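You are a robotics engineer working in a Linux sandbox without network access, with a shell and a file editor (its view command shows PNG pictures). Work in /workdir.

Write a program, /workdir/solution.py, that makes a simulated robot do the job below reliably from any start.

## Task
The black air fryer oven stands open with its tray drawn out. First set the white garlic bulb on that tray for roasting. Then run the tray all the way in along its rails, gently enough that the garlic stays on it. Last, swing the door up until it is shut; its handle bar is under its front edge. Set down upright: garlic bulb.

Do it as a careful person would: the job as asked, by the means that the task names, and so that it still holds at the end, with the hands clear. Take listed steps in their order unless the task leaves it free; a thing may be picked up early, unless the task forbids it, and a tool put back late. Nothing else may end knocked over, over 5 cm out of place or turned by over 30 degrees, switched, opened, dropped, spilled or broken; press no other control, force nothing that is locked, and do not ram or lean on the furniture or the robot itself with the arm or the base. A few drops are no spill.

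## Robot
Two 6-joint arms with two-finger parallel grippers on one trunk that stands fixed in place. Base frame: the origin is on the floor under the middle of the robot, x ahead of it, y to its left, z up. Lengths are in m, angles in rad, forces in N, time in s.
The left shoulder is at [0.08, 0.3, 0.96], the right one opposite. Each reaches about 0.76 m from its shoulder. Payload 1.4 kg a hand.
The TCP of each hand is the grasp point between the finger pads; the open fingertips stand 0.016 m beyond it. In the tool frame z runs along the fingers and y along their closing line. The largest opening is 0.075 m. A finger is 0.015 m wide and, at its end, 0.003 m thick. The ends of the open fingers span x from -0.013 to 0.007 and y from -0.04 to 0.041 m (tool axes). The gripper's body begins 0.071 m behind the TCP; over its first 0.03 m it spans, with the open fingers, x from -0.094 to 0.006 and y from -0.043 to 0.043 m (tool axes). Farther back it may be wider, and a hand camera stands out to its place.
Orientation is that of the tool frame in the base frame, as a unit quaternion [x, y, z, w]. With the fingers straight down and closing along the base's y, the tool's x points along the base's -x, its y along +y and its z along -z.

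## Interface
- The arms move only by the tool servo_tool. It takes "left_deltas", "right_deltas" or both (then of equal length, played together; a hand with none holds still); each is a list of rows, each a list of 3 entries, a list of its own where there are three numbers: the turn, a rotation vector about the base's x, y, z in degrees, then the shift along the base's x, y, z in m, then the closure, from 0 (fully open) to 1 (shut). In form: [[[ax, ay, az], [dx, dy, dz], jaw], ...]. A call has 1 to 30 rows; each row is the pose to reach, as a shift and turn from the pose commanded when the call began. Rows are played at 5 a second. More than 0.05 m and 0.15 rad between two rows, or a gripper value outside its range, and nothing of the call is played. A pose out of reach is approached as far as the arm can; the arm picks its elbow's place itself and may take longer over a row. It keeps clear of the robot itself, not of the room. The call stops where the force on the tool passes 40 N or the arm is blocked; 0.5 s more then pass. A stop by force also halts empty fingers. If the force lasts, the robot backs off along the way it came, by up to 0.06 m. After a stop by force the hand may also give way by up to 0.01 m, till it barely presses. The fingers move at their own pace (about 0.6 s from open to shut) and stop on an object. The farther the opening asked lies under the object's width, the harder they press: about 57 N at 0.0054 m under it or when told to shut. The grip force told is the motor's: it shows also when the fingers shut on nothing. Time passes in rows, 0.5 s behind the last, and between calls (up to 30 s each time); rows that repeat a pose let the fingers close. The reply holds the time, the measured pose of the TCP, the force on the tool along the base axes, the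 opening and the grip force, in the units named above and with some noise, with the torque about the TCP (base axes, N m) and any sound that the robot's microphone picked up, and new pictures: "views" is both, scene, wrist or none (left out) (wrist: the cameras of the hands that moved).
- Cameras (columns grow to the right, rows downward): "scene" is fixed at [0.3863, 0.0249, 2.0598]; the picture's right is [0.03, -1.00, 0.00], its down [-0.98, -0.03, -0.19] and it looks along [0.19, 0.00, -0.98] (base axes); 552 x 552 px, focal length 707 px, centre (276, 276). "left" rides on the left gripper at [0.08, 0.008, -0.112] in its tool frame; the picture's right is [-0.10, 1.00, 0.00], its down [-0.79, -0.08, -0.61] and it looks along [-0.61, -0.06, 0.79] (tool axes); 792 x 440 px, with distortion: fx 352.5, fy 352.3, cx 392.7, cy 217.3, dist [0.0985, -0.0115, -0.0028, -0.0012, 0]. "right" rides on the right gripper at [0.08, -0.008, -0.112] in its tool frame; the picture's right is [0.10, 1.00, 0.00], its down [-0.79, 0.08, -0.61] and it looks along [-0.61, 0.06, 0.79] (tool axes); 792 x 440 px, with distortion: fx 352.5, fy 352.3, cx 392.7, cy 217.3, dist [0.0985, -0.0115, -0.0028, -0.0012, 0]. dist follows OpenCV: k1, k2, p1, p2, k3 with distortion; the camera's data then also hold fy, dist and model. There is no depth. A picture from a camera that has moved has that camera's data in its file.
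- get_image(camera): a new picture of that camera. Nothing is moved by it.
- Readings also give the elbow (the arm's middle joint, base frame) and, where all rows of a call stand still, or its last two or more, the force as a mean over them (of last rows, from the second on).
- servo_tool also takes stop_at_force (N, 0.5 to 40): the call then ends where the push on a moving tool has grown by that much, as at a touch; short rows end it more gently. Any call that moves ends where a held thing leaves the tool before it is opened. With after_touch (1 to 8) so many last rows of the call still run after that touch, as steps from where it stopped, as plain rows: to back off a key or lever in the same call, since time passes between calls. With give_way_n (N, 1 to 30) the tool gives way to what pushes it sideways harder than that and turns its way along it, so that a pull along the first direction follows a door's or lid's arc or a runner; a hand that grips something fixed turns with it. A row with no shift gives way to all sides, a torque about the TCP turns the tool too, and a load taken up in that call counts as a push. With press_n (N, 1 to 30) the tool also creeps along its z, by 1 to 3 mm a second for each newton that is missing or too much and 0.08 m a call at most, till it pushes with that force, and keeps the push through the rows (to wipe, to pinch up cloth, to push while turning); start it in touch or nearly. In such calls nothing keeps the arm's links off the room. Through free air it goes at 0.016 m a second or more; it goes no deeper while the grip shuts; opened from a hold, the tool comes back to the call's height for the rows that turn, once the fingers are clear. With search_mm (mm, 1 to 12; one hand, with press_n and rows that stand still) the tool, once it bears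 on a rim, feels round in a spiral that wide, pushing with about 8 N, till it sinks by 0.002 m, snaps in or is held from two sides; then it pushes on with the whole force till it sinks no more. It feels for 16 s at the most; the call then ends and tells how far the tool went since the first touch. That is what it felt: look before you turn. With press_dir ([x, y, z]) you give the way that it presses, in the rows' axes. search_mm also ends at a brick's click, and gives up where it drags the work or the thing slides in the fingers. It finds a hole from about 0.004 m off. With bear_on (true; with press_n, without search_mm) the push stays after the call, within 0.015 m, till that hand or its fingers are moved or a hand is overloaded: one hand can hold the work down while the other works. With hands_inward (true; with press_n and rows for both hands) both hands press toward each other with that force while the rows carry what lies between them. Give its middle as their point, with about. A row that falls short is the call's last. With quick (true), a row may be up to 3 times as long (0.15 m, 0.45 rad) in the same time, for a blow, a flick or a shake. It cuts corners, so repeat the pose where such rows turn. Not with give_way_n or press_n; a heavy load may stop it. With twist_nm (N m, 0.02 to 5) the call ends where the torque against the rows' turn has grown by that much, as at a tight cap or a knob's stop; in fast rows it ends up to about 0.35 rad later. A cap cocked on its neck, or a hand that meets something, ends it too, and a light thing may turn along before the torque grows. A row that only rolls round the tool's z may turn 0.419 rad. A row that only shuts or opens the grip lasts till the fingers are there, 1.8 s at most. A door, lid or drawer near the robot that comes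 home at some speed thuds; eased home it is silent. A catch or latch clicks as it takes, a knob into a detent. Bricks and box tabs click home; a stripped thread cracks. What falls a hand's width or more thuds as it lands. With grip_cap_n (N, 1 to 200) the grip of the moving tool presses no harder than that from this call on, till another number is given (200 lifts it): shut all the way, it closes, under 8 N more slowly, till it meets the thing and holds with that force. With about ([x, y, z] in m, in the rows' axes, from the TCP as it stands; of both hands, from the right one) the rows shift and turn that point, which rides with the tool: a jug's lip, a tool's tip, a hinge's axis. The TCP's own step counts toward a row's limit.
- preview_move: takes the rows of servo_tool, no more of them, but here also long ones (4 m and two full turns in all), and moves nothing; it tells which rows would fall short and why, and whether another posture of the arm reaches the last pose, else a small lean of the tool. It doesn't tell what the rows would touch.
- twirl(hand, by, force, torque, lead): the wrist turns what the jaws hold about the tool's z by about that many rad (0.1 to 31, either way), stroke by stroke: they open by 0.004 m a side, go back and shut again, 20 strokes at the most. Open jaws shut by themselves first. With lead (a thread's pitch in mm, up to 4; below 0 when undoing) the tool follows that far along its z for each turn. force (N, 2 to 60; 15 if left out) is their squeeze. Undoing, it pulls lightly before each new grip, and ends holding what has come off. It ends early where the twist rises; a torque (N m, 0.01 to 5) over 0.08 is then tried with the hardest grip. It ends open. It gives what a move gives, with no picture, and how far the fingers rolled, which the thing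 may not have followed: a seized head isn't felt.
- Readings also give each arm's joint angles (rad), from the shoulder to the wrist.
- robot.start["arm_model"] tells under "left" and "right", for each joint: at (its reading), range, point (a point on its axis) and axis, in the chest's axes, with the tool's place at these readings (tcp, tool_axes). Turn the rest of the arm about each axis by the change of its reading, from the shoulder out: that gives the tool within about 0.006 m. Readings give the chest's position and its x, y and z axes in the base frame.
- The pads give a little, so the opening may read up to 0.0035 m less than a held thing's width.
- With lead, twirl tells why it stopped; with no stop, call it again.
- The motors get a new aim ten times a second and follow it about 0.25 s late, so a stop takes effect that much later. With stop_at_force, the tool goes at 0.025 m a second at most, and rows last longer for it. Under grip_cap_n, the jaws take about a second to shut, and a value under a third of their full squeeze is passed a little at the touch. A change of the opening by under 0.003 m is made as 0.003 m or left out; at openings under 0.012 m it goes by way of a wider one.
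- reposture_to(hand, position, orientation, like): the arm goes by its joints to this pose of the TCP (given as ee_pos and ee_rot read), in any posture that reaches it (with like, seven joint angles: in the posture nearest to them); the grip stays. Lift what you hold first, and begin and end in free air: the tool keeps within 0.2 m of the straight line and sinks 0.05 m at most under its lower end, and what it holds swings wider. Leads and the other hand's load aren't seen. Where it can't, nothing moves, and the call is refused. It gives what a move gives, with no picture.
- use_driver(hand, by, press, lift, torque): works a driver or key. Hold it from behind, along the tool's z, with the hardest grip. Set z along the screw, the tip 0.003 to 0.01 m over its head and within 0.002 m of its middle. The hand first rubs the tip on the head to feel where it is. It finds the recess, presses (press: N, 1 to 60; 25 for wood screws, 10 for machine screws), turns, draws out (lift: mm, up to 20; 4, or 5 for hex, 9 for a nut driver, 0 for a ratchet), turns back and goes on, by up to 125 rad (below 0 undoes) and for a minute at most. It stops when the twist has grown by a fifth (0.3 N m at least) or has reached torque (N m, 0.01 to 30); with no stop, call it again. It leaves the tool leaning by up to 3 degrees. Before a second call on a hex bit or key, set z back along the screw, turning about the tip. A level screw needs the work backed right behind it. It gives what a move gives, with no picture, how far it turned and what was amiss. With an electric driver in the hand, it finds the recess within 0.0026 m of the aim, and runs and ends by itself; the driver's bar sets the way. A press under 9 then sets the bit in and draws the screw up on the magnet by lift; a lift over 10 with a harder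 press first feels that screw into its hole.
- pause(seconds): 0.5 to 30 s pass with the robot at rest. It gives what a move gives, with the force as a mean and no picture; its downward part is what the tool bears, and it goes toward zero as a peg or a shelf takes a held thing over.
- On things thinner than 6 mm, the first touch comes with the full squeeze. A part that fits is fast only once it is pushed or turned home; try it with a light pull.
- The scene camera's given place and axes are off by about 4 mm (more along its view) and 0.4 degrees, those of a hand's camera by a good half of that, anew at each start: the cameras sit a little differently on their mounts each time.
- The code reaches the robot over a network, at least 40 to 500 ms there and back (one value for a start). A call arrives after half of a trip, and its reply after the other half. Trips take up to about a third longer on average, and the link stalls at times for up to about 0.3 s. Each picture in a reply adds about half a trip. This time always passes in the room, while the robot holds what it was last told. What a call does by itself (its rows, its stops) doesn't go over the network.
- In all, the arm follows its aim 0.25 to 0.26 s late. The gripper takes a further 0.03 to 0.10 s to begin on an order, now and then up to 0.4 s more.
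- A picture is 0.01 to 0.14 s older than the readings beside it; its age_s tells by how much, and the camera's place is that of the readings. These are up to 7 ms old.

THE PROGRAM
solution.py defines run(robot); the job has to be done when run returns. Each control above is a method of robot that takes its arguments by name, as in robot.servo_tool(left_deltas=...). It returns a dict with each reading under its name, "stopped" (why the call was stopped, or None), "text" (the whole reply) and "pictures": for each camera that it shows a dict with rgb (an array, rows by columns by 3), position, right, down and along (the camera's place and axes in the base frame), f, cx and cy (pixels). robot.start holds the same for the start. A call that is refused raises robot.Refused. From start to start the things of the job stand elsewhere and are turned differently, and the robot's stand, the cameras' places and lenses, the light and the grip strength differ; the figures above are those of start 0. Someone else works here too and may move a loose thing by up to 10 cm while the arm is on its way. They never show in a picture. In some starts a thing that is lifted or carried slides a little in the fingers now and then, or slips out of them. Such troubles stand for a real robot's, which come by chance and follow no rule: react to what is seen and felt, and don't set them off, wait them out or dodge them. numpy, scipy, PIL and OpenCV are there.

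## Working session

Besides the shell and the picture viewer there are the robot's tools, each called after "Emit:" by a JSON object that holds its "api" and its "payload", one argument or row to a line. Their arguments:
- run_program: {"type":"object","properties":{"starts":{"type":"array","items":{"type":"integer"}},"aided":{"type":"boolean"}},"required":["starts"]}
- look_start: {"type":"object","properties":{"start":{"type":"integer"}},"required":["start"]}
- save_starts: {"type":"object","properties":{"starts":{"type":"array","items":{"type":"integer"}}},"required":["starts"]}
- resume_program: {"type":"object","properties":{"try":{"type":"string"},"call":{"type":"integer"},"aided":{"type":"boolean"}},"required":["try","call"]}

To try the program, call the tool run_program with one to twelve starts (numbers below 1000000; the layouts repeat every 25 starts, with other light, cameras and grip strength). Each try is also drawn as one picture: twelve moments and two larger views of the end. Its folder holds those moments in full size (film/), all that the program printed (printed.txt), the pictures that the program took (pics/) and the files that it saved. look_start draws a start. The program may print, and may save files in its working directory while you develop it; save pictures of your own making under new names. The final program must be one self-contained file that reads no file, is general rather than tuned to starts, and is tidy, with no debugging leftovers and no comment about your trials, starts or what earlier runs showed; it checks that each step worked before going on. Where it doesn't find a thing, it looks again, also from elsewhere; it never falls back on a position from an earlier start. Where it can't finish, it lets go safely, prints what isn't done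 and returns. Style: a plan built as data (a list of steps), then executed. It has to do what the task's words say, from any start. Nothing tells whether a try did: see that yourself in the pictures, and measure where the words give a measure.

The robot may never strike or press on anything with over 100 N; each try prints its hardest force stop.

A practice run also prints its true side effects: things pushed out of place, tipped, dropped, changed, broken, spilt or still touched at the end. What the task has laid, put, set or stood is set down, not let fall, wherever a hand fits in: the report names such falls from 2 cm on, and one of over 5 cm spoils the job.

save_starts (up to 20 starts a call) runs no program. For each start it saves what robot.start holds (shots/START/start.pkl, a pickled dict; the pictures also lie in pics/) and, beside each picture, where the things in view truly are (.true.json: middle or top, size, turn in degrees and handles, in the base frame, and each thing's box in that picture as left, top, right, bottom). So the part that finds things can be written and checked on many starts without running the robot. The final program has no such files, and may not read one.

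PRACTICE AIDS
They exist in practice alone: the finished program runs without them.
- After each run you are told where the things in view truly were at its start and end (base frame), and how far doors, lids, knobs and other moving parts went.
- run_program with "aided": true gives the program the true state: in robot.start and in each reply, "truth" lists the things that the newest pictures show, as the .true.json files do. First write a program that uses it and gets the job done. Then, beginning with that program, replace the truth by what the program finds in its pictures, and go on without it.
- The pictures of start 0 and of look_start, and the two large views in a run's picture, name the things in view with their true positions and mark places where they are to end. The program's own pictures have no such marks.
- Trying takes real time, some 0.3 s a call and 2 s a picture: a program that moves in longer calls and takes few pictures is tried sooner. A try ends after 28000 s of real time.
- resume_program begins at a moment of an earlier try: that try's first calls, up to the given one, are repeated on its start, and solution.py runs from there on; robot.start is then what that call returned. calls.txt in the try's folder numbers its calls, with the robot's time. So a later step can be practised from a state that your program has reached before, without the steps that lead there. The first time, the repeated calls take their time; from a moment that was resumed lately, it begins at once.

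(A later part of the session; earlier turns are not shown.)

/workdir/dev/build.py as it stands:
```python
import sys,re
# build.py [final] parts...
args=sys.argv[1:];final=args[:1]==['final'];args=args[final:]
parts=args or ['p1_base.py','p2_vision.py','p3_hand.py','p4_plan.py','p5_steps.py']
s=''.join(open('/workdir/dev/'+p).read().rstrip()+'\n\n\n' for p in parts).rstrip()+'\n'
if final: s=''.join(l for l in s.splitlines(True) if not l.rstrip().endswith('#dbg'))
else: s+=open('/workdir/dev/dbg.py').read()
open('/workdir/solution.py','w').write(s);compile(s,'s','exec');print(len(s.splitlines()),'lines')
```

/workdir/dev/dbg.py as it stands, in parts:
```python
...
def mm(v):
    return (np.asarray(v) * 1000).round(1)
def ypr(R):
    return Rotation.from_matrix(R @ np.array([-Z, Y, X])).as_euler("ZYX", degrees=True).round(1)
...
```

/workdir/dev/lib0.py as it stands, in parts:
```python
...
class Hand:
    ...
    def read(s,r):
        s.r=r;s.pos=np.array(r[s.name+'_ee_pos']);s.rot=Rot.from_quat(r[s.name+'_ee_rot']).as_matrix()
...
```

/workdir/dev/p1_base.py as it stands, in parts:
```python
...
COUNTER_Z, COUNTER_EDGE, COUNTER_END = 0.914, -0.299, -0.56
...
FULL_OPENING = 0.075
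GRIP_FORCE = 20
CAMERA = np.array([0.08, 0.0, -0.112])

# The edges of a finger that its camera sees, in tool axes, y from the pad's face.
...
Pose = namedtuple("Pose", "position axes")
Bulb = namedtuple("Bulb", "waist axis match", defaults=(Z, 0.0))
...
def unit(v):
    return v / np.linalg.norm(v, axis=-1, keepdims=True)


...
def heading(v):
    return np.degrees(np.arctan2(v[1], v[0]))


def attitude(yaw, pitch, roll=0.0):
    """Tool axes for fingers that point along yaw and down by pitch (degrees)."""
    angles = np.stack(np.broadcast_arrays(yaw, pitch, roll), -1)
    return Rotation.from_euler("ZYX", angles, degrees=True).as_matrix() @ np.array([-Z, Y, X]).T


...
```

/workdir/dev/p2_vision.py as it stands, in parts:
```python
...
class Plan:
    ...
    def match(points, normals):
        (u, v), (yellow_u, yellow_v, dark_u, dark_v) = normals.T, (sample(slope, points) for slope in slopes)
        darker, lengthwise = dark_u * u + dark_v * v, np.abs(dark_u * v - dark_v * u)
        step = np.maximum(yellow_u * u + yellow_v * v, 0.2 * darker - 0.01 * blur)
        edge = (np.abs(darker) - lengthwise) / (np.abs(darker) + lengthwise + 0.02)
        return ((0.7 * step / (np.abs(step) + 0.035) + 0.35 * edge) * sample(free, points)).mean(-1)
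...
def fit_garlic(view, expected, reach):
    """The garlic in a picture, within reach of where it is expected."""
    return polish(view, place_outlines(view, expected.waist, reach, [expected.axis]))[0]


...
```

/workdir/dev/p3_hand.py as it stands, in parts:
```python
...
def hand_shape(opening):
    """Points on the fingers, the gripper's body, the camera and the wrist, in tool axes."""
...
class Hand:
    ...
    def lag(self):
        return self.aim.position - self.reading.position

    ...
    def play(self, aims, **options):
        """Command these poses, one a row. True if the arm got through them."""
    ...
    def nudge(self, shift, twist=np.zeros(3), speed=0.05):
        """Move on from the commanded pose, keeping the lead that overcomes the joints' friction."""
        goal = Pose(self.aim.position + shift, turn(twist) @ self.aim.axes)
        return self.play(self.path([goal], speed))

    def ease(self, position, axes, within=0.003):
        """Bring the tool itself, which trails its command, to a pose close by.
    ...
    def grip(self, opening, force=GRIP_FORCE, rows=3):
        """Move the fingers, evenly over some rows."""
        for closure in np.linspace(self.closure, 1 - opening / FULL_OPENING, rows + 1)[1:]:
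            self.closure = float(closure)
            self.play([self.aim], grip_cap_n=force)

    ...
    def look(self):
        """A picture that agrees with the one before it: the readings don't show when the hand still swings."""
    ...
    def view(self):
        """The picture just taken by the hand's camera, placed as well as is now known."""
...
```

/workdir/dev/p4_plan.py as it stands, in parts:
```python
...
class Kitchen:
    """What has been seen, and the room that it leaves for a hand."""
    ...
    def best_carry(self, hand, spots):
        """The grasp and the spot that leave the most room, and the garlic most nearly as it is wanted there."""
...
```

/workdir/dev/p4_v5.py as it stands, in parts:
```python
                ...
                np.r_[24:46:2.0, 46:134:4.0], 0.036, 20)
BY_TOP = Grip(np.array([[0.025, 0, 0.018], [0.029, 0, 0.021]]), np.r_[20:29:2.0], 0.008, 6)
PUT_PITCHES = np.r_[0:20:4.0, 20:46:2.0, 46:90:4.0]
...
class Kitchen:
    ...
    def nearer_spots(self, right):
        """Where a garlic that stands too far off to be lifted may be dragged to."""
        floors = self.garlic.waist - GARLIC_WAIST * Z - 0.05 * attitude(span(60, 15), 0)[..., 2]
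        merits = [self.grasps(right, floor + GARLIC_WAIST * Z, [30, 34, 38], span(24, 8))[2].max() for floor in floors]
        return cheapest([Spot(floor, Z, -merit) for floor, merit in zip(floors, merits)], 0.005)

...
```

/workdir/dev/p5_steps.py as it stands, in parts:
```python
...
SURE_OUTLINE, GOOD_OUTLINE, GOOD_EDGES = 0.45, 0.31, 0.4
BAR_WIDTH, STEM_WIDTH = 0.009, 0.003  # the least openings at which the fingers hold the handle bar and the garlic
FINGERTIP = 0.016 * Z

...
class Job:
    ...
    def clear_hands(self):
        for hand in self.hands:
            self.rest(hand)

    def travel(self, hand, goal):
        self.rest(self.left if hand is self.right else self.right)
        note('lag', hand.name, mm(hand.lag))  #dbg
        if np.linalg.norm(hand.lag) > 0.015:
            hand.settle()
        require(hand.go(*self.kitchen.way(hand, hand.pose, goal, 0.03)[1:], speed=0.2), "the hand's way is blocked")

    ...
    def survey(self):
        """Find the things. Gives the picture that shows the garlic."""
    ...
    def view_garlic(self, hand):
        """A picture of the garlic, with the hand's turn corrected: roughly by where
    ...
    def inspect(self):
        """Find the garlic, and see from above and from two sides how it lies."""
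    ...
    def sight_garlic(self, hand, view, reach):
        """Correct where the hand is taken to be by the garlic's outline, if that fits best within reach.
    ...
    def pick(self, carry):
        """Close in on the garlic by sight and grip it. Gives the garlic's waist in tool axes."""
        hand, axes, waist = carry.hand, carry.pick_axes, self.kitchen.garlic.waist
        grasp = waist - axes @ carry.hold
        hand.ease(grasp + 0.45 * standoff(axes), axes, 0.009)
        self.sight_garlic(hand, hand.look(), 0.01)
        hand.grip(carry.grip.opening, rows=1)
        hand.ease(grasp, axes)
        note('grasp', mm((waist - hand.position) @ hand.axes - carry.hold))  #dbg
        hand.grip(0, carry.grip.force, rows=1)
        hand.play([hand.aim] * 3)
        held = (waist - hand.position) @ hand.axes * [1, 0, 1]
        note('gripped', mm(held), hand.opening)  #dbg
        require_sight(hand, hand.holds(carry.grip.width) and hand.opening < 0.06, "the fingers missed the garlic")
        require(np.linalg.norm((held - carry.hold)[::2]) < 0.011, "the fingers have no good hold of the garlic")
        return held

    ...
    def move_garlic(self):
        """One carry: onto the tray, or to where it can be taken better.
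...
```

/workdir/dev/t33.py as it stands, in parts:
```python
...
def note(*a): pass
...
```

```bash
cd /workdir; cp dev/final_v1.py solution.py; for d in runs/043*; do echo == $d; cat $d/printed.txt | tr '\n' ';'; echo; grep -E "^\[[0-9]+\] (survey|carry!|grasp|gripped|dragged|TROUBLE)" $d/notes.txt | sed 's/(array.*np.float64([-0-9.]*))//' | cut -c1-150; done
```

```text
== runs/043_start18
0 the garlic is not where it was;1 the fingers missed the garlic;2 the fingers missed the garlic;3 the fingers missed the garlic;4 ok;5 the fingers missed the garlic;6 the fingers missed the garlic;
[3] survey  [ 705.6 -259.   935. ] 0.7 [([0.705, -0.26, 0.943], 0)]
[6] carry! right 0.01 -0.035 [-4.4 18.  45. ] [ 22.5 -17.5  16. ] [  15.9 -421.5   21. ] [-4.4 18.  45. ] 0.0
[12] TROUBLE the garlic is not where it was
[14] survey  [ 682.6 -205.   935. ] 0.667 [([0.683, -0.206, 0.943], 0)]
[23] carry! right 0.01 -0.035 [ 0.7 18.  45. ] [ 22.5 -17.5  16. ] [  -8.1 -360.    21. ] [ 0.7 18.  45. ] 0.0
[32] grasp [ 2.3 -2.7 -2. ]
[34] gripped [22.9 -0.  14.3] 0.0
[39] TROUBLE the fingers missed the garlic
[41] survey  [ 707.3 -200.5  935. ] 0.679 [([0.708, -0.201, 0.943], 0)]
[50] carry! right 0.01 -0.035 [ 0.7 18.  45. ] [ 22.5 -17.5  16. ] [  16.9 -355.8   21. ] [ 0.7 18.  45. ] 0.0
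[58] grasp [ 3.9 -5.3 -2.6]
[60] gripped [23.5 -0.  13. ] 0.0
[65] TROUBLE the fingers missed the garlic
[67] survey  [ 734.3 -194.7  935. ] 0.678 [([0.735, -0.197, 0.943], 0)]
[76] carry! right 0.01 -0.035 [ 0.8 18.  45. ] [ 22.5 -17.5  16. ] [  16.7 -355.    21. ] [ 0.8 18.  45. ] 0.0
[84] grasp [ 1.1 -0.4 -2.9]
[86] gripped [23.1 -0.  12.9] 0.001
[91] TROUBLE the fingers missed the garlic
[93] survey  [ 759.3 -188.2  935. ] 0.672 [([0.76, -0.189, 0.943], 0)]
[102] carry! right 0.005 -0.008 [ 9.1 24.   0. ] [28.8  0.  18.6] [ -59.7 -363.8   21. ] [ 9.1 24.   0. ] 0.0
[108] grasp [ 0.7 -1.2 -0.4]
[110] gripped [32.9 -0.  15.4] 0.013
[111] dragged [3.3 1.7 0.3] 0.013 [ 9.1 22.4 -0. ]
[118] survey  [ 708.6 -195.3  935. ] 0.712 [([0.708, -0.196, 0.943], 0)]
[127] carry! right 0.01 -0.035 [ 1.2 18.  45. ] [ 22.5 -17.5  16. ] [  16.  -350.3   21. ] [ 1.2 18.  45. ] 0.0
[134] grasp [ 1.8 -0.3 -0.5]
[136] gripped [26.9 -0.  14.5] 0.0
[141] TROUBLE the fingers missed the garlic
[143] survey  [ 715.  -185.2  935. ] 0.683 [([0.715, -0.186, 0.943], 0)]
[152] carry! right 0.01 -0.035 [ 1.9 18.  45. ] [ 22.5 -17.5  16. ] [  14.4 -340.7   21. ] [ 1.9 18.  45. ] 0.0
[159] grasp [ 1.8 -1.5 -1.6]
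[161] gripped [22.8 -0.  14.1] 0.0
[166] TROUBLE the fingers missed the garlic
[168] survey  [ 740.4 -174.7  935. ] 0.689 [([0.74, -0.176, 0.943], 0)]
== runs/043_start22
0 the garlic is not where it was;1 the fingers missed the garlic;2 the fingers missed the garlic;3 the fingers missed the garlic;4 the fingers missed the garlic;5 the fingers missed the garlic;6 the fingers missed the garlic;
[3] survey  [ 708.2 -273.7  935. ] 0.676 [([0.707, -0.277, 0.943], 0)]
[9] TROUBLE the garlic is not where it was
[11] survey  [ 779.3 -306.   935. ] 0.713 [([0.778, -0.309, 0.943], 0)]
[20] carry! right 0.006 -0.025 [-16.5  21.   36. ] [ 24.6 -14.3  17.3] [ -47.2 -479.5   21. ] [-16.5  21.   36. ] 0.0
[28] grasp [ 2.2 -2.4 -0.6]
[32] gripped [23.3 -0.  14.2] 0.0
[37] TROUBLE the fingers missed the garlic
[39] survey  [ 803.3 -278.9  935. ] 0.692 [([0.796, -0.287, 0.94], 60)]
[48] carry! right 0.007 -0.036 [-6.4 16.  45. ] [ 22.7 -17.7  15.2] [ -24.5 -454.6   25.7] [-6.4 16.  45. ] 0.0
[56] grasp [ 7.4 -8.2  1.6]
[58] gripped [26.4 -0.  15.2] 0.0
[63] TROUBLE the fingers missed the garlic
[65] survey  [ 801.4 -301.1  935. ] 0.723 [([0.796, -0.311, 0.931], 123)]
[74] carry! right 0.006 -0.039 [-16.2  16.   45. ] [ 22.7 -17.7  15.2] [ -24.3 -462.9   23.8] [-16.2  16.   45. ] 0.0
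[82] grasp [-0.   0.5 -0.5]
[84] gripped [21.1 -0.  13.6] 0.0
[89] TROUBLE the fingers missed the garlic
[91] survey  [ 805.1 -291.5  935. ] 0.708 [([0.8, -0.301, 0.932], 105)]
[100] carry! right 0.007 -0.036 [-15.4  16.   45. ] [ 22.7 -17.7  15.2] [ -21.  -454.2   25. ] [-15.4  16.   45. ] 0.0
[108] grasp [ 4.5 -4.1 -1.6]
[110] gripped [24. -0. 13.] 0.0
[115] TROUBLE the fingers missed the garlic
[117] survey  [ 809.3 -285.8  935. ] 0.718 [([0.803, -0.296, 0.932], 105)]
[126] carry! right 0.004 -0.043 [-6.9 15.  45. ] [ 22.8 -17.8  14.7] [ -19.2 -461.2   25. ] [-6.9 15.  45. ] 0.0
[132] grasp [-1.5  0.3  1.1]
[134] gripped [23.7 -0.  14.8] 0.0
[139] TROUBLE the fingers missed the garlic
[141] survey  [ 813.7 -277.1  935. ] 0.702 [([0.807, -0.286, 0.932], 105)]
[150] carry! right 0.002 -0.051 [-6.3 15.  45. ] [ 22.8 -17.8  14.7] [  -8.2 -428.6   25. ] [-6.3 15.  45. ] 0.0
[159] grasp [ 1.1 -0.5  3.6]
[161] gripped [21.  -0.  16.5] 0.0
[166] TROUBLE the fingers missed the garlic
[168] survey  [ 817.1 -270.   935. ] 0.607 [([0.81, -0.279, 0.932], 105)]
== runs/043_start23
0 the fingers missed the garlic;1 the fingers missed the garlic;2 the fingers missed the garlic;3 the fingers missed the garlic;4 the fingers missed the garlic;5 the fingers missed the garlic;6 the fingers missed the garlic;
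[3] survey  [ 712.3 -202.4  935. ] 0.69 [([0.715, -0.194, 0.943], 0)]
[6] carry! right 0.01 -0.05 [ 0.5 16.  45. ] [ 22.7 -17.7  15.2] [  19.7 -350.3   21. ] [ 0.5 16.  45. ] 0.0
[13] grasp [ 4.7 -5.3 -2.5]
[15] gripped [25.9 -0.  12.1] 0.0
[20] TROUBLE the fingers missed the garlic
[22] survey  [ 716.2 -180.5  935. ] 0.661 [([0.716, -0.18, 0.94], 60)]
[37] carry! right 0.01 -0.032 [ 2.2 18.  36. ] [ 25.  -14.5  16. ] [  15.9 -328.7   25.7] [ 2.2 18.  36. ] 0.0
[45] grasp [ 9.8 -8.4 -3.7]
[47] gripped [30.7 -0.  12.7] 0.0
[52] TROUBLE the fingers missed the garlic
[54] survey  [ 707.  -189.9  935. ] 0.692 [([0.707, -0.19, 0.932], 105)]
[63] carry! right 0.01 -0.033 [ 1.5 17.  45. ] [ 22.6 -17.6  15.6] [  17.6 -337.7   25. ] [ 1.5 17.  45. ] 0.0
[71] grasp [ 0.7 -0.8 -1.3]
[73] gripped [23.6 -0.  14.4] 0.0
[78] TROUBLE the fingers missed the garlic
[80] survey  [ 709.1 -170.5  935. ] 0.683 [([0.711, -0.171, 0.932], 105)]
[95] carry! right 0.01 -0.034 [ 3.1 17.  45. ] [ 22.6 -17.6  15.6] [  13.6 -317.2   25. ] [ 3.1 17.  45. ] 0.0
[104] grasp [-2.1  2.3 -1.1]
[106] gripped [20.8 -0.  14.7] 0.0
[111] TROUBLE the fingers missed the garlic
[113] survey  [ 712.9 -151.8  935. ] 0.693 [([0.714, -0.152, 0.932], 105)]
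[125] carry! right 0.01 -0.034 [ 4.7 18.  36. ] [ 25.  -14.5  16. ] [   9.3 -297.6   25. ] [ 4.7 18.  36. ] 0.0
[134] grasp [ 2.2 -3.1 -1.7]
[136] gripped [25.7 -0.  14.1] 0.0
[141] TROUBLE the fingers missed the garlic
[143] survey  [ 714.2 -143.9  935. ] 0.674 [([0.716, -0.143, 0.932], 105)]
[155] carry! right 0.01 -0.034 [ 5.4 18.  36. ] [ 25.  -14.5  16. ] [   7.1 -288.6   25. ] [ 5.4 18.  36. ] 0.0
[162] grasp [ 1.9 -2.4  0.1]
[164] gripped [26.2 -0.  15.4] 0.0
[169] TROUBLE the fingers missed the garlic
[171] survey  [ 712.8 -133.1  935. ] 0.703 [([0.715, -0.134, 0.932], 105)]
[183] carry! right 0.01 -0.034 [ 6.2 18.  36. ] [ 25.  -14.5  16. ] [   4.6 -278.7   25. ] [ 6.2 18.  36. ] 0.0
[190] grasp [ 0.7 -1.  -0.2]
[192] gripped [26. -0. 15.] 0.0
[197] TROUBLE the fingers missed the garlic
[199] survey  [ 712.9 -120.5  935. ] 0.692 [([0.716, -0.121, 0.932], 105)]
```

```bash
cd /workdir/dev; cp p4_plan.py p4_rolled2.py; cp p5_steps.py p5_rolled2.py; cp p4_v5.py p4_plan.py; cp p5_v8.py p5_steps.py; cp p1_base.py p1_v2.py; python3 - <<'E'
def sub(f,a,b):
    s=open(f).read(); assert s.count(a)==1,(f,a); open(f,'w').write(s.replace(a,b))
sub('p1_base.py','GRIP_FORCE = 20\n','GRIP_FORCE = 20\nBAR_WIDTH, STEM_WIDTH = 0.009, 0.003  # the least openings at which the fingers hold the handle bar and the garlic\n')
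sub('p5_steps.py','BAR_WIDTH, STEM_WIDTH = 0.009, 0.003  # the least openings at which the fingers hold the handle bar and the garlic\n','')
sub('p4_plan.py','np.r_[20:29:2.0], 0.008, 6)','np.r_[20:29:2.0], STEM_WIDTH, 6)')
sub('p5_steps.py','''        hand.grip(0, carry.grip.force, rows=1)
''','''        hand.grip(0, carry.grip.force, rows=1)
        if carry.grip is BY_TOP:
            hand.play([hand.aim] * 5)  # the fingers ride up the taper before they hold
''')
E
cat > e11.py <<'E'
def forced(self, hands, left, right):
    out = unit((self.garlic.waist - right.column) * [1, 1, 0])
    c = self.best_carry(right, self.nearer_spots(right), BY_TOP)
    if (self.garlic.waist - right.column) @ out < 0.675:
        c = c._replace(goal=Bulb(self.garlic.waist + 0.04 * out))
    return c
Kitchen.next_carry = forced


def run(robot):
    job = Job(robot)
    for i in range(6):
        try:
            job.move_garlic()
            print(i, 'ok')
        except Trouble as t:
            print(i, t); note('TROUBLE', t)
    job.survey()
E
python3 build.py p1_base.py p2_vision.py p3_hand.py p4_plan.py p5_steps.py e11.py
```

```text
1452 lines
```

Emit:
{"api": "run_program", "payload": {
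  "starts": [19,22,23],
  "aided": true
}}

```text
start 19: the program ran to its end; ended at 297 s after 141 calls; force stops 0; side effects: none; picture: runs/044_start19/film.png
truly, at the start (base frame, m): garlic bulb middle [0.745, -0.131, 0.943], turned -63.0 degrees; air fryer oven tray top [0.745, 0.17, 0.993], turned -90.0 degrees; air fryer oven tray middle [0.745, 0.17, 0.993], slid to 0.17 (shut 0.0, open 0.17); air fryer oven door middle [0.642, 0.17, 0.948], turned to 81.8 degrees (shut 0.0, open 88.0); fruit tartlet middle [0.53, 0.4, 0.933]; hulled strawberry middle [0.625, -0.198, 0.932], turned -180.0 degrees; snack tray middle [0.585, 0.43, 0.925], turned -176.0 degrees; fruit tartlet middle [0.55, 0.5, 0.933]; fruit tartlet middle [0.6, 0.43, 0.933]; fruit tartlet middle [0.63, 0.351, 0.932]; fruit tartlet middle [0.63, 0.51, 0.933]; can drawer middle [0.744, -0.11, 0.746], slid to 0.0 (shut 0.0, open 0.432)
truly, at the end (base frame, m): garlic bulb middle [0.733, -0.175, 0.943], turned -47.0 degrees; air fryer oven tray top [0.745, 0.17, 0.993], turned -90.0 degrees; air fryer oven tray middle [0.745, 0.17, 0.993], slid to 0.17 (shut 0.0, open 0.17); air fryer oven door middle [0.642, 0.17, 0.948], turned to 81.8 degrees (shut 0.0, open 88.0); fruit tartlet middle [0.53, 0.4, 0.933]; hulled strawberry middle [0.625, -0.198, 0.932], turned -180.0 degrees; snack tray middle [0.585, 0.43, 0.925], turned -176.0 degrees; fruit tartlet middle [0.63, 0.351, 0.932]; fruit tartlet middle [0.6, 0.43, 0.933]; fruit tartlet middle [0.55, 0.5, 0.933]; fruit tartlet middle [0.63, 0.51, 0.933]
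truly, parts that move: air fryer oven tray slides from 0 (shut) to 170 (open) mm: 170 at the start, 170 to 170 on the way, 170 at the end; air fryer oven door turns from 0 (shut) to 88 (open) degrees: 81.8 at the start, 81.8 to 81.8 on the way, 81.8 at the end; can drawer slides from 0 (shut) to 432 (open) mm: 0 at the start, 0 to 0 on the way, 0 at the end
0 ok
1 ok
2 ok
3 ok
4 ok
5 ok

start 22: the program ran to its end; ended at 269 s after 121 calls; force stops 0; side effects: garlic tipped; picture: runs/044_start22/film.png
truly, at the start (base frame, m): garlic bulb middle [0.707, -0.277, 0.943], turned -102.0 degrees; air fryer oven tray top [0.745, 0.17, 0.993], turned -90.0 degrees; air fryer oven tray middle [0.745, 0.17, 0.993], slid to 0.17 (shut 0.0, open 0.17); air fryer oven door middle [0.642, 0.17, 0.948], turned to 81.8 degrees (shut 0.0, open 88.0); hulled strawberry middle [0.625, -0.315, 0.932], turned -180.0 degrees; fruit tartlet middle [0.53, 0.4, 0.933]; snack tray middle [0.585, 0.43, 0.925], turned -176.0 degrees; fruit tartlet middle [0.6, 0.43, 0.933]; fruit tartlet middle [0.63, 0.351, 0.932]; can drawer middle [0.744, -0.11, 0.746], slid to 0.0 (shut 0.0, open 0.432)
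truly, at the end (base frame, m): garlic bulb middle [0.762, -0.281, 0.932], turned -89.0 degrees; air fryer oven tray top [0.745, 0.17, 0.993], turned -90.0 degrees; air fryer oven tray middle [0.745, 0.17, 0.993], slid to 0.17 (shut 0.0, open 0.17); air fryer oven door middle [0.642, 0.17, 0.948], turned to 81.8 degrees (shut 0.0, open 88.0); fruit tartlet middle [0.53, 0.4, 0.933]; snack tray middle [0.585, 0.43, 0.925], turned -176.0 degrees; hulled strawberry middle [0.625, -0.315, 0.932], turned -180.0 degrees; fruit tartlet middle [0.63, 0.351, 0.932]; fruit tartlet middle [0.6, 0.43, 0.933]
truly, parts that move: air fryer oven tray slides from 0 (shut) to 170 (open) mm: 170 at the start, 170 to 170 on the way, 170 at the end; air fryer oven door turns from 0 (shut) to 88 (open) degrees: 81.8 at the start, 81.8 to 81.8 on the way, 81.8 at the end; can drawer slides from 0 (shut) to 432 (open) mm: 0 at the start, 0 to 0 on the way, 0 at the end
0 the fingers missed the garlic
1 ok
2 the fingers missed the garlic
3 the fingers missed the garlic
4 the fingers missed the garlic
5 the fingers missed the garlic

start 23: the program ran to its end; ended at 281 s after 134 calls; force stops 0; side effects: garlic tipped; picture: runs/044_start23/film.png
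truly, at the start (base frame, m): garlic bulb middle [0.715, -0.194, 0.943], turned -52.0 degrees; air fryer oven tray top [0.745, 0.17, 0.993], turned -90.0 degrees; air fryer oven tray middle [0.745, 0.17, 0.993], slid to 0.17 (shut 0.0, open 0.17); air fryer oven door middle [0.642, 0.17, 0.948], turned to 81.8 degrees (shut 0.0, open 88.0); fruit tartlet middle [0.53, 0.4, 0.933]; snack tray middle [0.585, 0.43, 0.925], turned -176.0 degrees; hulled strawberry middle [0.703, -0.28, 0.932], turned 180.0 degrees; fruit tartlet middle [0.55, 0.5, 0.933]; fruit tartlet middle [0.6, 0.43, 0.933]; fruit tartlet middle [0.63, 0.351, 0.932]; fruit tartlet middle [0.63, 0.51, 0.933]; can drawer middle [0.744, -0.11, 0.746], slid to 0.0 (shut 0.0, open 0.432)
truly, at the end (base frame, m): garlic bulb middle [0.695, -0.224, 0.94], turned -24.0 degrees; air fryer oven tray top [0.745, 0.17, 0.993], turned -90.0 degrees; air fryer oven tray middle [0.745, 0.17, 0.993], slid to 0.17 (shut 0.0, open 0.17); air fryer oven door middle [0.642, 0.17, 0.948], turned to 81.8 degrees (shut 0.0, open 88.0); fruit tartlet middle [0.53, 0.4, 0.933]; snack tray middle [0.585, 0.43, 0.925], turned -176.0 degrees; fruit tartlet middle [0.63, 0.351, 0.932]; fruit tartlet middle [0.6, 0.43, 0.933]; fruit tartlet middle [0.55, 0.5, 0.933]; hulled strawberry middle [0.702, -0.283, 0.932], turned -178.0 degrees; fruit tartlet middle [0.63, 0.51, 0.933]
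truly, parts that move: air fryer oven tray slides from 0 (shut) to 170 (open) mm: 170 at the start, 170 to 170 on the way, 170 at the end; air fryer oven door turns from 0 (shut) to 88 (open) degrees: 81.8 at the start, 81.8 to 81.8 on the way, 81.8 at the end; can drawer slides from 0 (shut) to 432 (open) mm: 0 at the start, 0 to 0 on the way, 0 at the end
0 the fingers missed the garlic
1 the fingers missed the garlic
2 the fingers missed the garlic
3 the fingers missed the garlic
4 the fingers missed the garlic
5 the fingers missed the garlic
```

```bash
cd /workdir; cp dev/final_v1.py solution.py; for d in runs/044*; do echo == $d; grep -E "^\[[0-9]+\] (survey|gripped|dragged|TROUBLE)" $d/notes.txt | sed 's/(array.*np.float64([-0-9.]*))//' | cut -c1-150; done
```

```text
== runs/044_start19
[3] survey  [ 732.9 -128.7  935. ] 0.681 [([0.745, -0.131, 0.943], 0)]
[13] gripped [21.8  0.  16.1] 0.029
[14] dragged [5.5 3.8 1. ] 0.029 [ 6.1 25.6 -0.1]
[20] survey  [ 701.4 -156.9  935. ] 0.708 [([0.713, -0.159, 0.943], 0)]
[37] gripped [29.6  0.  18.4] 0.011
[39] dragged [-24.5  -6.3   0.7] 0.0 [37.  26.8 -0.2]
[45] survey  [ 702.3 -158.2  935. ] 0.691 [([0.714, -0.16, 0.943], 0)]
[62] gripped [27.2  0.  17.1] 0.018
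[64] dragged [-24.2  -5.7   5. ] 0.0 [36.5 26.9 -0.4]
[70] survey  [ 705.8 -162.4  935. ] 0.715 [([0.717, -0.165, 0.943], 0)]
[87] gripped [28.7  0.  17.7] 0.015
[88] dragged [-14.2  -5.4   3.2] 0.014 [28.  26.5 -0.2]
[94] survey  [ 736.4 -171.8  935. ] 0.685 [([0.748, -0.175, 0.943], 0)]
[110] gripped [21.2  0.  16.4] 0.03
[111] dragged [10.   4.1  5.5] 0.021 [34.8 22.9 -0.3]
[117] survey  [ 693.3 -179.5  935. ] 0.714 [([0.705, -0.182, 0.943], 0)]
[134] gripped [32.2 -0.  17.3] 0.007
[135] dragged [-12.   -2.4   0.9] 0.006 [-13.2  26.7   0.7]
[141] survey  [ 721.5 -172.2  935. ] 0.682 [([0.733, -0.175, 0.943], 0)]
== runs/044_start22
[3] survey  [ 708.2 -273.7  935. ] 0.676 [([0.707, -0.277, 0.943], 0)]
[14] gripped [38.6  0.  15. ] 0.0
[18] TROUBLE the fingers missed the garlic
[20] survey  [ 710.4 -279.1  935. ] 0.692 [([0.709, -0.282, 0.943], 0)]
[37] gripped [35.4  0.  15.9] 0.011
[39] dragged [ 6.5 -1.   1.2] 0.0 [ 1.7 25.  -0.1]
[45] survey  [ 755.  -279.2  935. ] 0.716 [([0.762, -0.281, 0.932], 105)]
[58] gripped [  2.1   0.  119.2] 0.0
[62] TROUBLE the fingers missed the garlic
[64] survey  [ 755.2 -279.1  935. ] 0.714 [([0.762, -0.281, 0.932], 105)]
[77] gripped [ -9.6   0.  119.2] 0.0
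[81] TROUBLE the fingers missed the garlic
[83] survey  [ 755.5 -278.7  935. ] 0.677 [([0.762, -0.281, 0.932], 105)]
[96] gripped [ -6.8  -0.  119.3] 0.0
[100] TROUBLE the fingers missed the garlic
[102] survey  [ 755. -279.  935.] 0.716 [([0.762, -0.281, 0.932], 105)]
[115] gripped [ -9.3   0.  118.8] 0.0
[119] TROUBLE the fingers missed the garlic
[121] survey  [ 755.1 -279.1  935. ] 0.718 [([0.762, -0.281, 0.932], 105)]
== runs/044_start23
[3] survey  [ 712.3 -202.3  935. ] 0.69 [([0.715, -0.194, 0.943], 0)]
[13] gripped [41.6 -0.  14.1] 0.0
[17] TROUBLE the fingers missed the garlic
[19] survey  [ 712.2 -202.2  935. ] 0.691 [([0.714, -0.194, 0.943], 0)]
[36] gripped [40.5  0.  14.9] 0.0
[40] TROUBLE the fingers missed the garlic
[42] survey  [ 707.6 -242.5  935. ] 0.653 [([0.707, -0.242, 0.939], 78)]
[59] gripped [30.9  0.  15.8] 0.001
[63] TROUBLE the fingers missed the garlic
[65] survey  [ 704.3 -240.5  935. ] 0.653 [([0.705, -0.24, 0.94], 60)]
[82] gripped [31.2  0.  16.7] 0.0
[86] TROUBLE the fingers missed the garlic
[88] survey  [ 701.4 -234.4  935. ] 0.647 [([0.701, -0.234, 0.94], 60)]
[105] gripped [30.9  0.  19.7] 0.0
[109] TROUBLE the fingers missed the garlic
[111] survey  [ 699.3 -228.7  935. ] 0.654 [([0.699, -0.228, 0.94], 60)]
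[128] gripped [30.  0. 16.] 0.0
[132] TROUBLE the fingers missed the garlic
[134] survey  [ 696.7 -225.9  935. ] 0.688 [([0.695, -0.224, 0.94], 60)]
```

```bash
cd /workdir/runs; for d in 044_start22 044_start23 044_start19; do echo == $d; grep -E -B5 -A3 "^\[[0-9]+\] gripped" $d/notes.txt | grep -v "agree\|state" | cut -c1-175 | head -$([ $d = 044_start19 ] && echo 34 || echo 20); done
```

```text
== 044_start22
    c11 r t20.5 n3 d[ 25.2   1.4 -14. ] j0.00 -> [ 711.5 -279.8  962.8] F[-14.7, -1.2, -2.2] w0.075 g0.0  
    c12 r t21.3 n1 d[ 3.5  1.7 -8. ] j0.00 -> [ 714.1 -278.5  953. ] F[-7.7, 0.1, -0.8] w0.075 g0.0  
[12] grasp [23.3  0.4 17.8]
    c13 r t26.8 n1 d[0. 0. 0.] j1.00 -> [ 722.1 -279.   965. ] F[-6.1, -1.0, -0.4] w0.0 g42.1  
    c14 r t28.4 n5 d[0. 0. 0.] j1.00 -> [ 722.1 -279.   965.1] F[-4.9, 0.1, -0.2] w0.0 g42.2  
[14] gripped [38.6  0.  15. ] 0.0
    c15 r t29.4 n1 d[0. 0. 0.] j0.67 -> [ 722.8 -279.8  966.6] F[-4.1, -0.8, -0.6] w0.025 g0.1  
    c16 r t30.4 n1 d[0. 0. 0.] j0.33 -> [ 721.4 -279.8  964.3] F[0.3, 1.3, 1.3] w0.05 g0.1  
    c17 r t31.4 n1 d[0. 0. 0.] j0.00 -> [ 720.  -279.7  962.4] F[-1.1, -0.6, 1.1] w0.075 g0.0  
--
    c34 r t71.2 n5 d[ 33.8   2.2 -21.4] j0.00 -> [ 709.9 -282.8  963.1] F[-9.7, -0.4, -1.1] w0.075 g0.1  
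    c35 r t72.0 n1 d[ 2.6  1.1 -8.6] j0.00 -> [ 710.8 -282.8  953.8] F[-13.6, 0.3, -1.7] w0.075 g0.0  
[35] grasp [23.7  1.1 19. ]
    c36 r t76.6 n1 d[0. 0. 0.] j1.00 -> [ 717.4 -283.8  962.3] F[5.1, 0.4, 2.2] w0.0131 g3.3  
    c37 r t78.2 n5 d[0. 0. 0.] j1.00 -> [ 717.8 -282.1  962.4] F[-1.8, -0.6, 0.4] w0.0109 g6.9  
[37] gripped [35.4  0.  15.9] 0.011
    c38 r t80.9 n7 d[38.1  1.2  0. ] j1.00 -> [ 756.9 -281.8  959. ] F[12.4, 0.4, 2.6] w0.0 g25.3 stopped in row 7 (right hand): the held thing left the tool; the commanded po
[39] SETTLE [ -8.1   1.6 -11.4]
[39] dragged [ 6.5 -1.   1.2] 0.0 [ 1.7 25.  -0.1]
--
== 044_start23
    c10 r t19.7 n5 d[ 37.9   0.8 -24.3] j0.00 -> [ 709.9 -189.5  964.1] F[-9.5, -1.5, -0.9] w0.0749 g0.1  
    c11 r t20.5 n1 d[ 5.1 -3.2 -6.7] j0.00 -> [ 714.  -192.1  955.8] F[-7.2, -1.6, -1.2] w0.0749 g0.1  
[11] grasp [23.3 -0.8 18. ]
    c12 r t25.5 n1 d[0. 0. 0.] j1.00 -> [ 723.6 -191.   970.9] F[6.6, 1.1, 0.9] w0.0 g0.0  
    c13 r t27.1 n5 d[0. 0. 0.] j1.00 -> [ 723.6 -191.9  970.3] F[0.7, 0.5, 1.5] w0.0 g0.0  
[13] gripped [41.6 -0.  14.1] 0.0
    c14 r t28.1 n1 d[0. 0. 0.] j0.67 -> [ 724.1 -192.7  971.5] F[-0.8, 0.0, 1.4] w0.025 g0.0  
    c15 r t29.1 n1 d[0. 0. 0.] j0.33 -> [ 719.6 -193.5  964.5] F[-3.0, -0.7, 0.7] w0.0502 g0.0  
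    c16 r t30.1 n1 d[0. 0. 0.] j0.00 -> [ 718.5 -193.2  961.7] F[-0.4, 0.5, 1.5] w0.0749 g0.0  
--
    c33 r t68.7 n4 d[ 26.8  11.2 -23.4] j0.00 -> [ 712.7 -195.3  963.2] F[-8.2, -1.2, -2.4] w0.0749 g0.0  
    c34 r t69.5 n1 d[ 2.8  3.1 -6.2] j0.00 -> [ 716.8 -192.6  957.5] F[-9.0, -0.8, -1.5] w0.0749 g0.0  
[34] grasp [26.1  1.1 17.2]
    c35 r t74.9 n1 d[0. 0. 0.] j1.00 -> [ 723.4 -189.9  969.2] F[0.5, -0.5, 1.1] w0.0 g19.2  
    c36 r t76.5 n5 d[0. 0. 0.] j1.00 -> [ 723.4 -189.9  969.2] F[0.3, -0.6, 0.3] w0.0 g19.5  
[36] gripped [40.5  0.  14.9] 0.0
    c37 r t77.5 n1 d[0. 0. 0.] j0.67 -> [ 724.2 -189.2  970.5] F[4.1, 0.1, 2.2] w0.025 g0.1  
    c38 r t78.5 n1 d[0. 0. 0.] j0.33 -> [ 724.4 -189.   970.4] F[3.9, -0.2, 1.7] w0.0499 g0.2  
    c39 r t79.7 n1 d[0. 0. 0.] j0.00 -> [ 723.  -189.5  968.3] F[-0.8, -0.2, 0.7] w0.0749 g0.5  
--
== 044_start19
    c10 r t19.6 n5 d[ 37.9   2.9 -26.8] j0.00 -> [ 730.3 -128.4  981.6] F[-16.7, -4.8, -2.6] w0.0751 g0.0  
    c11 r t20.5 n1 d[6.6 2.5 0.5] j0.00 -> [ 737.  -125.2  981.7] F[-16.9, -4.5, -3.7] w0.0751 g0.1  
[11] grasp [24.2 -0.4 18. ]
    c12 r t24.0 n1 d[0. 0. 0.] j1.00 -> [ 738.  -126.   978.6] F[-2.1, -0.6, 0.4] w0.0289 g6.7  
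    c13 r t25.6 n5 d[0. 0. 0.] j1.00 -> [ 738.  -125.9  978.8] F[-0.1, 1.1, 0.8] w0.0289 g6.0  
[13] gripped [21.8  0.  16.1] 0.029
    c14 r t28.0 n9 d[-35.4 -35.4   0.4] j1.00 -> [ 705.7 -158.1  978.7] F[12.5, 3.6, 1.1] w0.0285 g3.7  
[14] dragged [5.5 3.8 1. ] 0.029 [ 6.1 25.6 -0.1]
    c15 r t30.0 n1 d[0. 0. 0.] j0.67 -> [ 708.4 -156.   983. ] F[0.0, 0.8, 0.3] w0.0255 g0.1  
--
    c34 r t70.4 n5 d[ 29.5  23.4 -27.3] j0.00 -> [ 705.9 -155.   984.3] F[-10.1, -2.2, -2.0] w0.0751 g0.0  
    c35 r t71.2 n1 d[ 6.   2.9 -4.9] j0.00 -> [ 711.  -152.8  980. ] F[-14.7, -1.9, -2.3] w0.0751 g0.1  
[35] grasp [24.7 -0.3 19.4]
    c36 r t76.0 n1 d[0. 0. 0.] j1.00 -> [ 713.7 -152.2  984.4] F[6.2, 0.0, 1.2] w0.0115 g7.0  
    c37 r t77.6 n5 d[0. 0. 0.] j1.00 -> [ 713.6 -151.7  984. ] F[0.8, 0.6, 1.9] w0.0107 g5.0  
[37] gripped [29.6  0.  18.4] 0.011
    c38 r t79.3 n7 d[18.1  3.9  0. ] j1.00 -> [ 728.9 -148.6  985.7] F[3.3, -0.1, 0.6] w0.0 g22.1 stopped in row 3 (right hand): the held thing left the tool; the commanded po
[39] SETTLE [  1.2   1.8 -11.7]
[39] dragged [-24.5  -6.3   0.7] 0.0 [37.  26.8 -0.2]
--
    c59 r t122.6 n5 d[ 26.7  23.1 -26.2] j0.00 -> [ 705.2 -155.9  981.5] F[-11.0, -2.3, -0.9] w0.0751 g0.1  
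    c60 r t123.4 n1 d[ 6.4  1.7 -3.4] j0.00 -> [ 712.  -154.   978.1] F[-16.4, -2.8, -2.5] w0.0751 g0.1  
[60] grasp [24.7 -0.2 17.9]
    c61 r t127.6 n1 d[0. 0. 0.] j1.00 -> [ 713.6 -153.7  979.8] F[-6.5, -0.4, 0.5] w0.0189 g6.1  
    c62 r t129.2 n5 d[0. 0. 0.] j1.00 -> [ 713.6 -153.4  980. ] F[-3.3, 0.2, 0.5] w0.0181 g4.5  
[62] gripped [27.2  0.  17.1] 0.018
    c63 r t131.3 n7 d[17.2  3.7  0. ] j1.00 -> [ 729.3 -149.8  986.1] F[3.6, 1.1, 1.4] w0.0 g16.8 stopped in row 3 (right hand): the held thing left the tool; the commanded po
[64] SETTLE [  2.    0.9 -11.6]
[64] dragged [-24.2  -5.7   5. ] 0.0 [36.5 26.9 -0.4]
--
    c84 r t174.9 n5 d[ 31.1  16.8 -23.5] j0.00 -> [ 711.9 -158.5  984.3] F[-9.5, -1.3, -2.3] w0.0751 g0.0  
    c85 r t175.9 n1 d[ 3.2  0.5 -4.6] j0.00 -> [ 714.2 -157.5  979.7] F[-15.3, -2.8, -2.6] w0.0751 g0.1  
[85] grasp [24.6 -1.  18.5]
    c86 r t180.7 n1 d[0. 0. 0.] j1.00 -> [ 716.6 -156.9  982.6] F[-2.7, -1.1, 2.7] w0.0148 g16.5  
```

```bash
cd /workdir/dev; cat > t35.py <<'E'
import glob,re
rows=[]
for f in sorted(glob.glob('/workdir/runs/*/notes.txt')):
    run=f.split('/')[3]
    if int(run[:3])<19 or int(run[:3]) in (40,43): continue
    L=[l for l in open(f).read().split('\n') if re.match(r'\[\d+\] (carry!|grasp|gripped|dragged|TROUBLE|pick|down)',l)]
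    for i,l in enumerate(L):
        if 'carry!' in l:
            p=l.split(); room=float(p[3])
            hold=re.findall(r'\[([^\]]*)\]',l)[2]
            top=float(hold.split()[0])>15
            if room<0.0065 or top:
                nxt=[]
                for x in L[i+1:]:
                    if 'carry!' in x: break
                    if re.match(r'\[\d+\] (grasp|gripped|dragged|TROUBLE)',x): nxt.append(re.sub(r' +',' ',x.split(' ',1)[1])[:48])
                tr=re.findall(r'\[\(\[([^\]]*)\], (\d+)',L[i-1])
                rows.append((top,room,run,p[2],re.sub(' +',' ',re.findall(r'\[([^\]]*)\]',l)[1]),re.sub(' +',' ',hold),tr,'; '.join(nxt[:3])))
for r in sorted(rows):
    if r[2][:3]!='044': print(*r)
E
python3 t35.py | cut -c1-235
```

```text
False -0.005 037_start57 left -12. 24. -0. -2. 0. 5. [('0.766, 0.156, 1.011', '123')] grasp [-5.7 -0.1 12.6]; gripped [-7.9 -0. 7.8] 0.046
False 0.004 031_start69 right 14.5 32. 0.   6. 0. 11. [] grasp [ 5.2 -0.1 11.1]; gripped [ 0.5 -0. 7.9] 0.05
False 0.004 034_start70 left -14.9 24. 0.  -2. 0. 5. [('0.745, 0.216, 1.02', '60')] grasp [-4.1 0.2 4.6]; gripped [-6. 0. 1.8] 0.051
False 0.006 019_start44 right 28.5 36. 0.  -2. 0. 5. [('0.693, -0.053, 0.943', '0')] grasp [-0.3 0.2 6.3]; gripped [-2.8 -0. 5.1] 0.051
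False 0.006 033_start73 right  9.1 36. 0.  -2. 0. 5. [] grasp [-1.8 0.1 4.5]; gripped [-1.6 -0. 4.6] 0.044; TROUBLE the garlic is not where it was
False 0.006 033_start76 right -12.5 36. 0.  -2. 0. 5. [] grasp [-2.8 -1.5 5.7]; gripped [ 4.9 -0. 6. ] 0.047
False 0.006 034_start61 left -23.1 26. -0.  -2. 0. 5. [('0.684, 0.022, 1.011', '123')] grasp [-1.6 0.5 5. ]; gripped [-5.3 -0. 2.6] 0.046
False 0.006 035_start57 left -10.6 26. -0.  -2. 0. 5. [('0.744, 0.178, 1.011', '123')] grasp [-3.1 -0.2 4.7]; gripped [-6.9 -0. 2.7] 0.049
True -0.015 020_start44 right  9.7 16. 0.  29. 0. 21. [('0.802, -0.162, 0.943', '0')] TROUBLE the garlic is not where it was; TROUBLE the garlic is not where it was; TROUBLE the garlic is not where it was
True -0.011 020_start44 right  1.7 18. 0.  29. 0. 21. [('0.802, -0.162, 0.943', '0')] grasp [29.4 -1.7 33.7]; gripped [31.2 0. 31.6] 0.0; TROUBLE the fingers have no good hold of the gar
True -0.009 039_start93 right  2.3 20. 0.  25. 0. 18. [('0.808, -0.259, 0.943', '0')] grasp [23.6 0. 34. ]; gripped [22.3 0. 34.5] 0.0; TROUBLE the fingers missed the garlic
True -0.008 020_start44 right 25.7 18. 0.  29. 0. 21. [('0.802, -0.162, 0.943', '0')] grasp [28.6 -2.6 39.1]; gripped [29. -0. 38.8] 0.0; TROUBLE the fingers have no good hold of the gar
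True -0.007 020_start44 right -6.3 18. 0.  29. 0. 21. [('0.802, -0.162, 0.943', '0')] grasp [27. 3.8 38.3]; gripped [27.9 0. 38.1] 0.0; TROUBLE the fingers have no good hold of the gar
True -0.006 020_start44 right  1.7 18. 0.  29. 0. 21. [('0.802, -0.162, 0.943', '0')] grasp [31.1 1.1 30.4]; gripped [31.3 0. 30.2] 0.0; TROUBLE the fingers have no good hold of the gar
True -0.006 039_start93 right  2.1 20. 0.  29. 0. 21. [('0.804, -0.261, 0.943', '0')] grasp [23. -0.1 32.7]; gripped [26.6 -0. 35.9] 0.0; TROUBLE the fingers missed the garlic
True -0.004 034_start58 left  1.7 20. 0.  29. 0. 21. [('0.768, 0.222, 1.023', '0')] grasp [18.2 -3.2 30.6]; gripped [22.9 -0. 34.4] 0.0; TROUBLE the fingers missed the garlic
True 0.007 021_start19 right 21.2 20. 0.  25. 0. 18. [('0.737, -0.044, 0.943', '0')] grasp [-26.4 -15. 90.8]; gripped [-26.3 -0. 91.1] 0.0; TROUBLE the fingers have no good hold of the gar
True 0.007 029_start44 right  6.1 26. -0.  25. 0. 18. [('0.745, -0.131, 0.943', '0')] grasp [24.9 0.9 18.6]; gripped [27.6 0. 17. ] 0.021; dragged [14.3 4.3 13.8] 0.0 [ 6.4 22.3 0.3]
True 0.009 019_start19 right  6.3 26. 0.  25. 0. 18. [('0.745, -0.131, 0.943', '0')] grasp [24.2 1.5 17. ]; gripped [24.1 0. 17. ] 0.028; dragged [ 7.5 -5.3 -0.4] 0.028 [ 6. 24.3 -0.6]
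True 0.009 022_start19 right  6.3 26. -0.  25. 0. 18. [('0.745, -0.131, 0.943', '0')] TROUBLE the garlic is not where it was
True 0.009 031_start69 right  5.9 26. 0.  25. 0. 18. [] TROUBLE the garlic is not where it was
True 0.012 031_start69 right 14.6 26. 0.  29. 0. 21. [] grasp [28.7 0. 20.6]; gripped [36.8 -0. 18.9] 0.006; TROUBLE the fingers have no good hold of the gar
```

```bash
cd /workdir/dev; cat > e12.py <<'E'
def run(robot):
    job = Job(robot)
    job.survey()
    hand, k = job.right, job.kitchen
    for _ in range(2):
        try:
            job.inspect()
        except Trouble as t:
            print(t)
    for pitch in (28, 18, 8):
        waist = k.garlic.waist
        axes = attitude(heading(waist - hand.column), pitch)
        low = (hand_shape(FULL_OPENING) @ axes.T)[:, 2].min()
        flat = unit(axes[:, 2] * [1, 1, 0])
        position = (waist - 0.065 * flat) * [1, 1, 0] + (COUNTER_Z + 0.025 - low) * Z
        job.travel(hand, Pose(position + 0.01 * Z, axes))
        hand.ease(position, axes)
        job.sight_garlic(hand, job.view_garlic(hand), 0.02)
        zs = []
        for i in range(18):
            hand.nudge(-0.003 * Z)
            cam = hand.position + hand.axes @ CAMERA
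            zs.append(cam[2])
            model = (hand.position + hand_shape(FULL_OPENING) @ hand.axes.T)[:, 2].min() - COUNTER_Z
            print(pitch, i, 'cam', mm(cam[2] - COUNTER_Z), 'tcp', mm(hand.position[2] - COUNTER_Z), 'model', mm(model), 'pitch', ypr(hand.axes)[1], 'lag', mm(hand.lag[2]), 'Fz', hand.reply['right_wrist_force'][2])
            if len(zs) > 3 and zs[-4] - zs[-1] < 0.002 or model < -0.022:
                break
        hand.look()
        seen = fit_garlic(hand.view(), k.garlic, 0.02)
        print('garlic seen off by', mm(seen.waist - k.garlic.waist), seen.match)
        hand.nudge(0.05 * Z)
    job.clear_hands()
E
python3 build.py p1_base.py p2_vision.py p3_hand.py p4_plan.py p5_steps.py e12.py
```

```text
1466 lines
```

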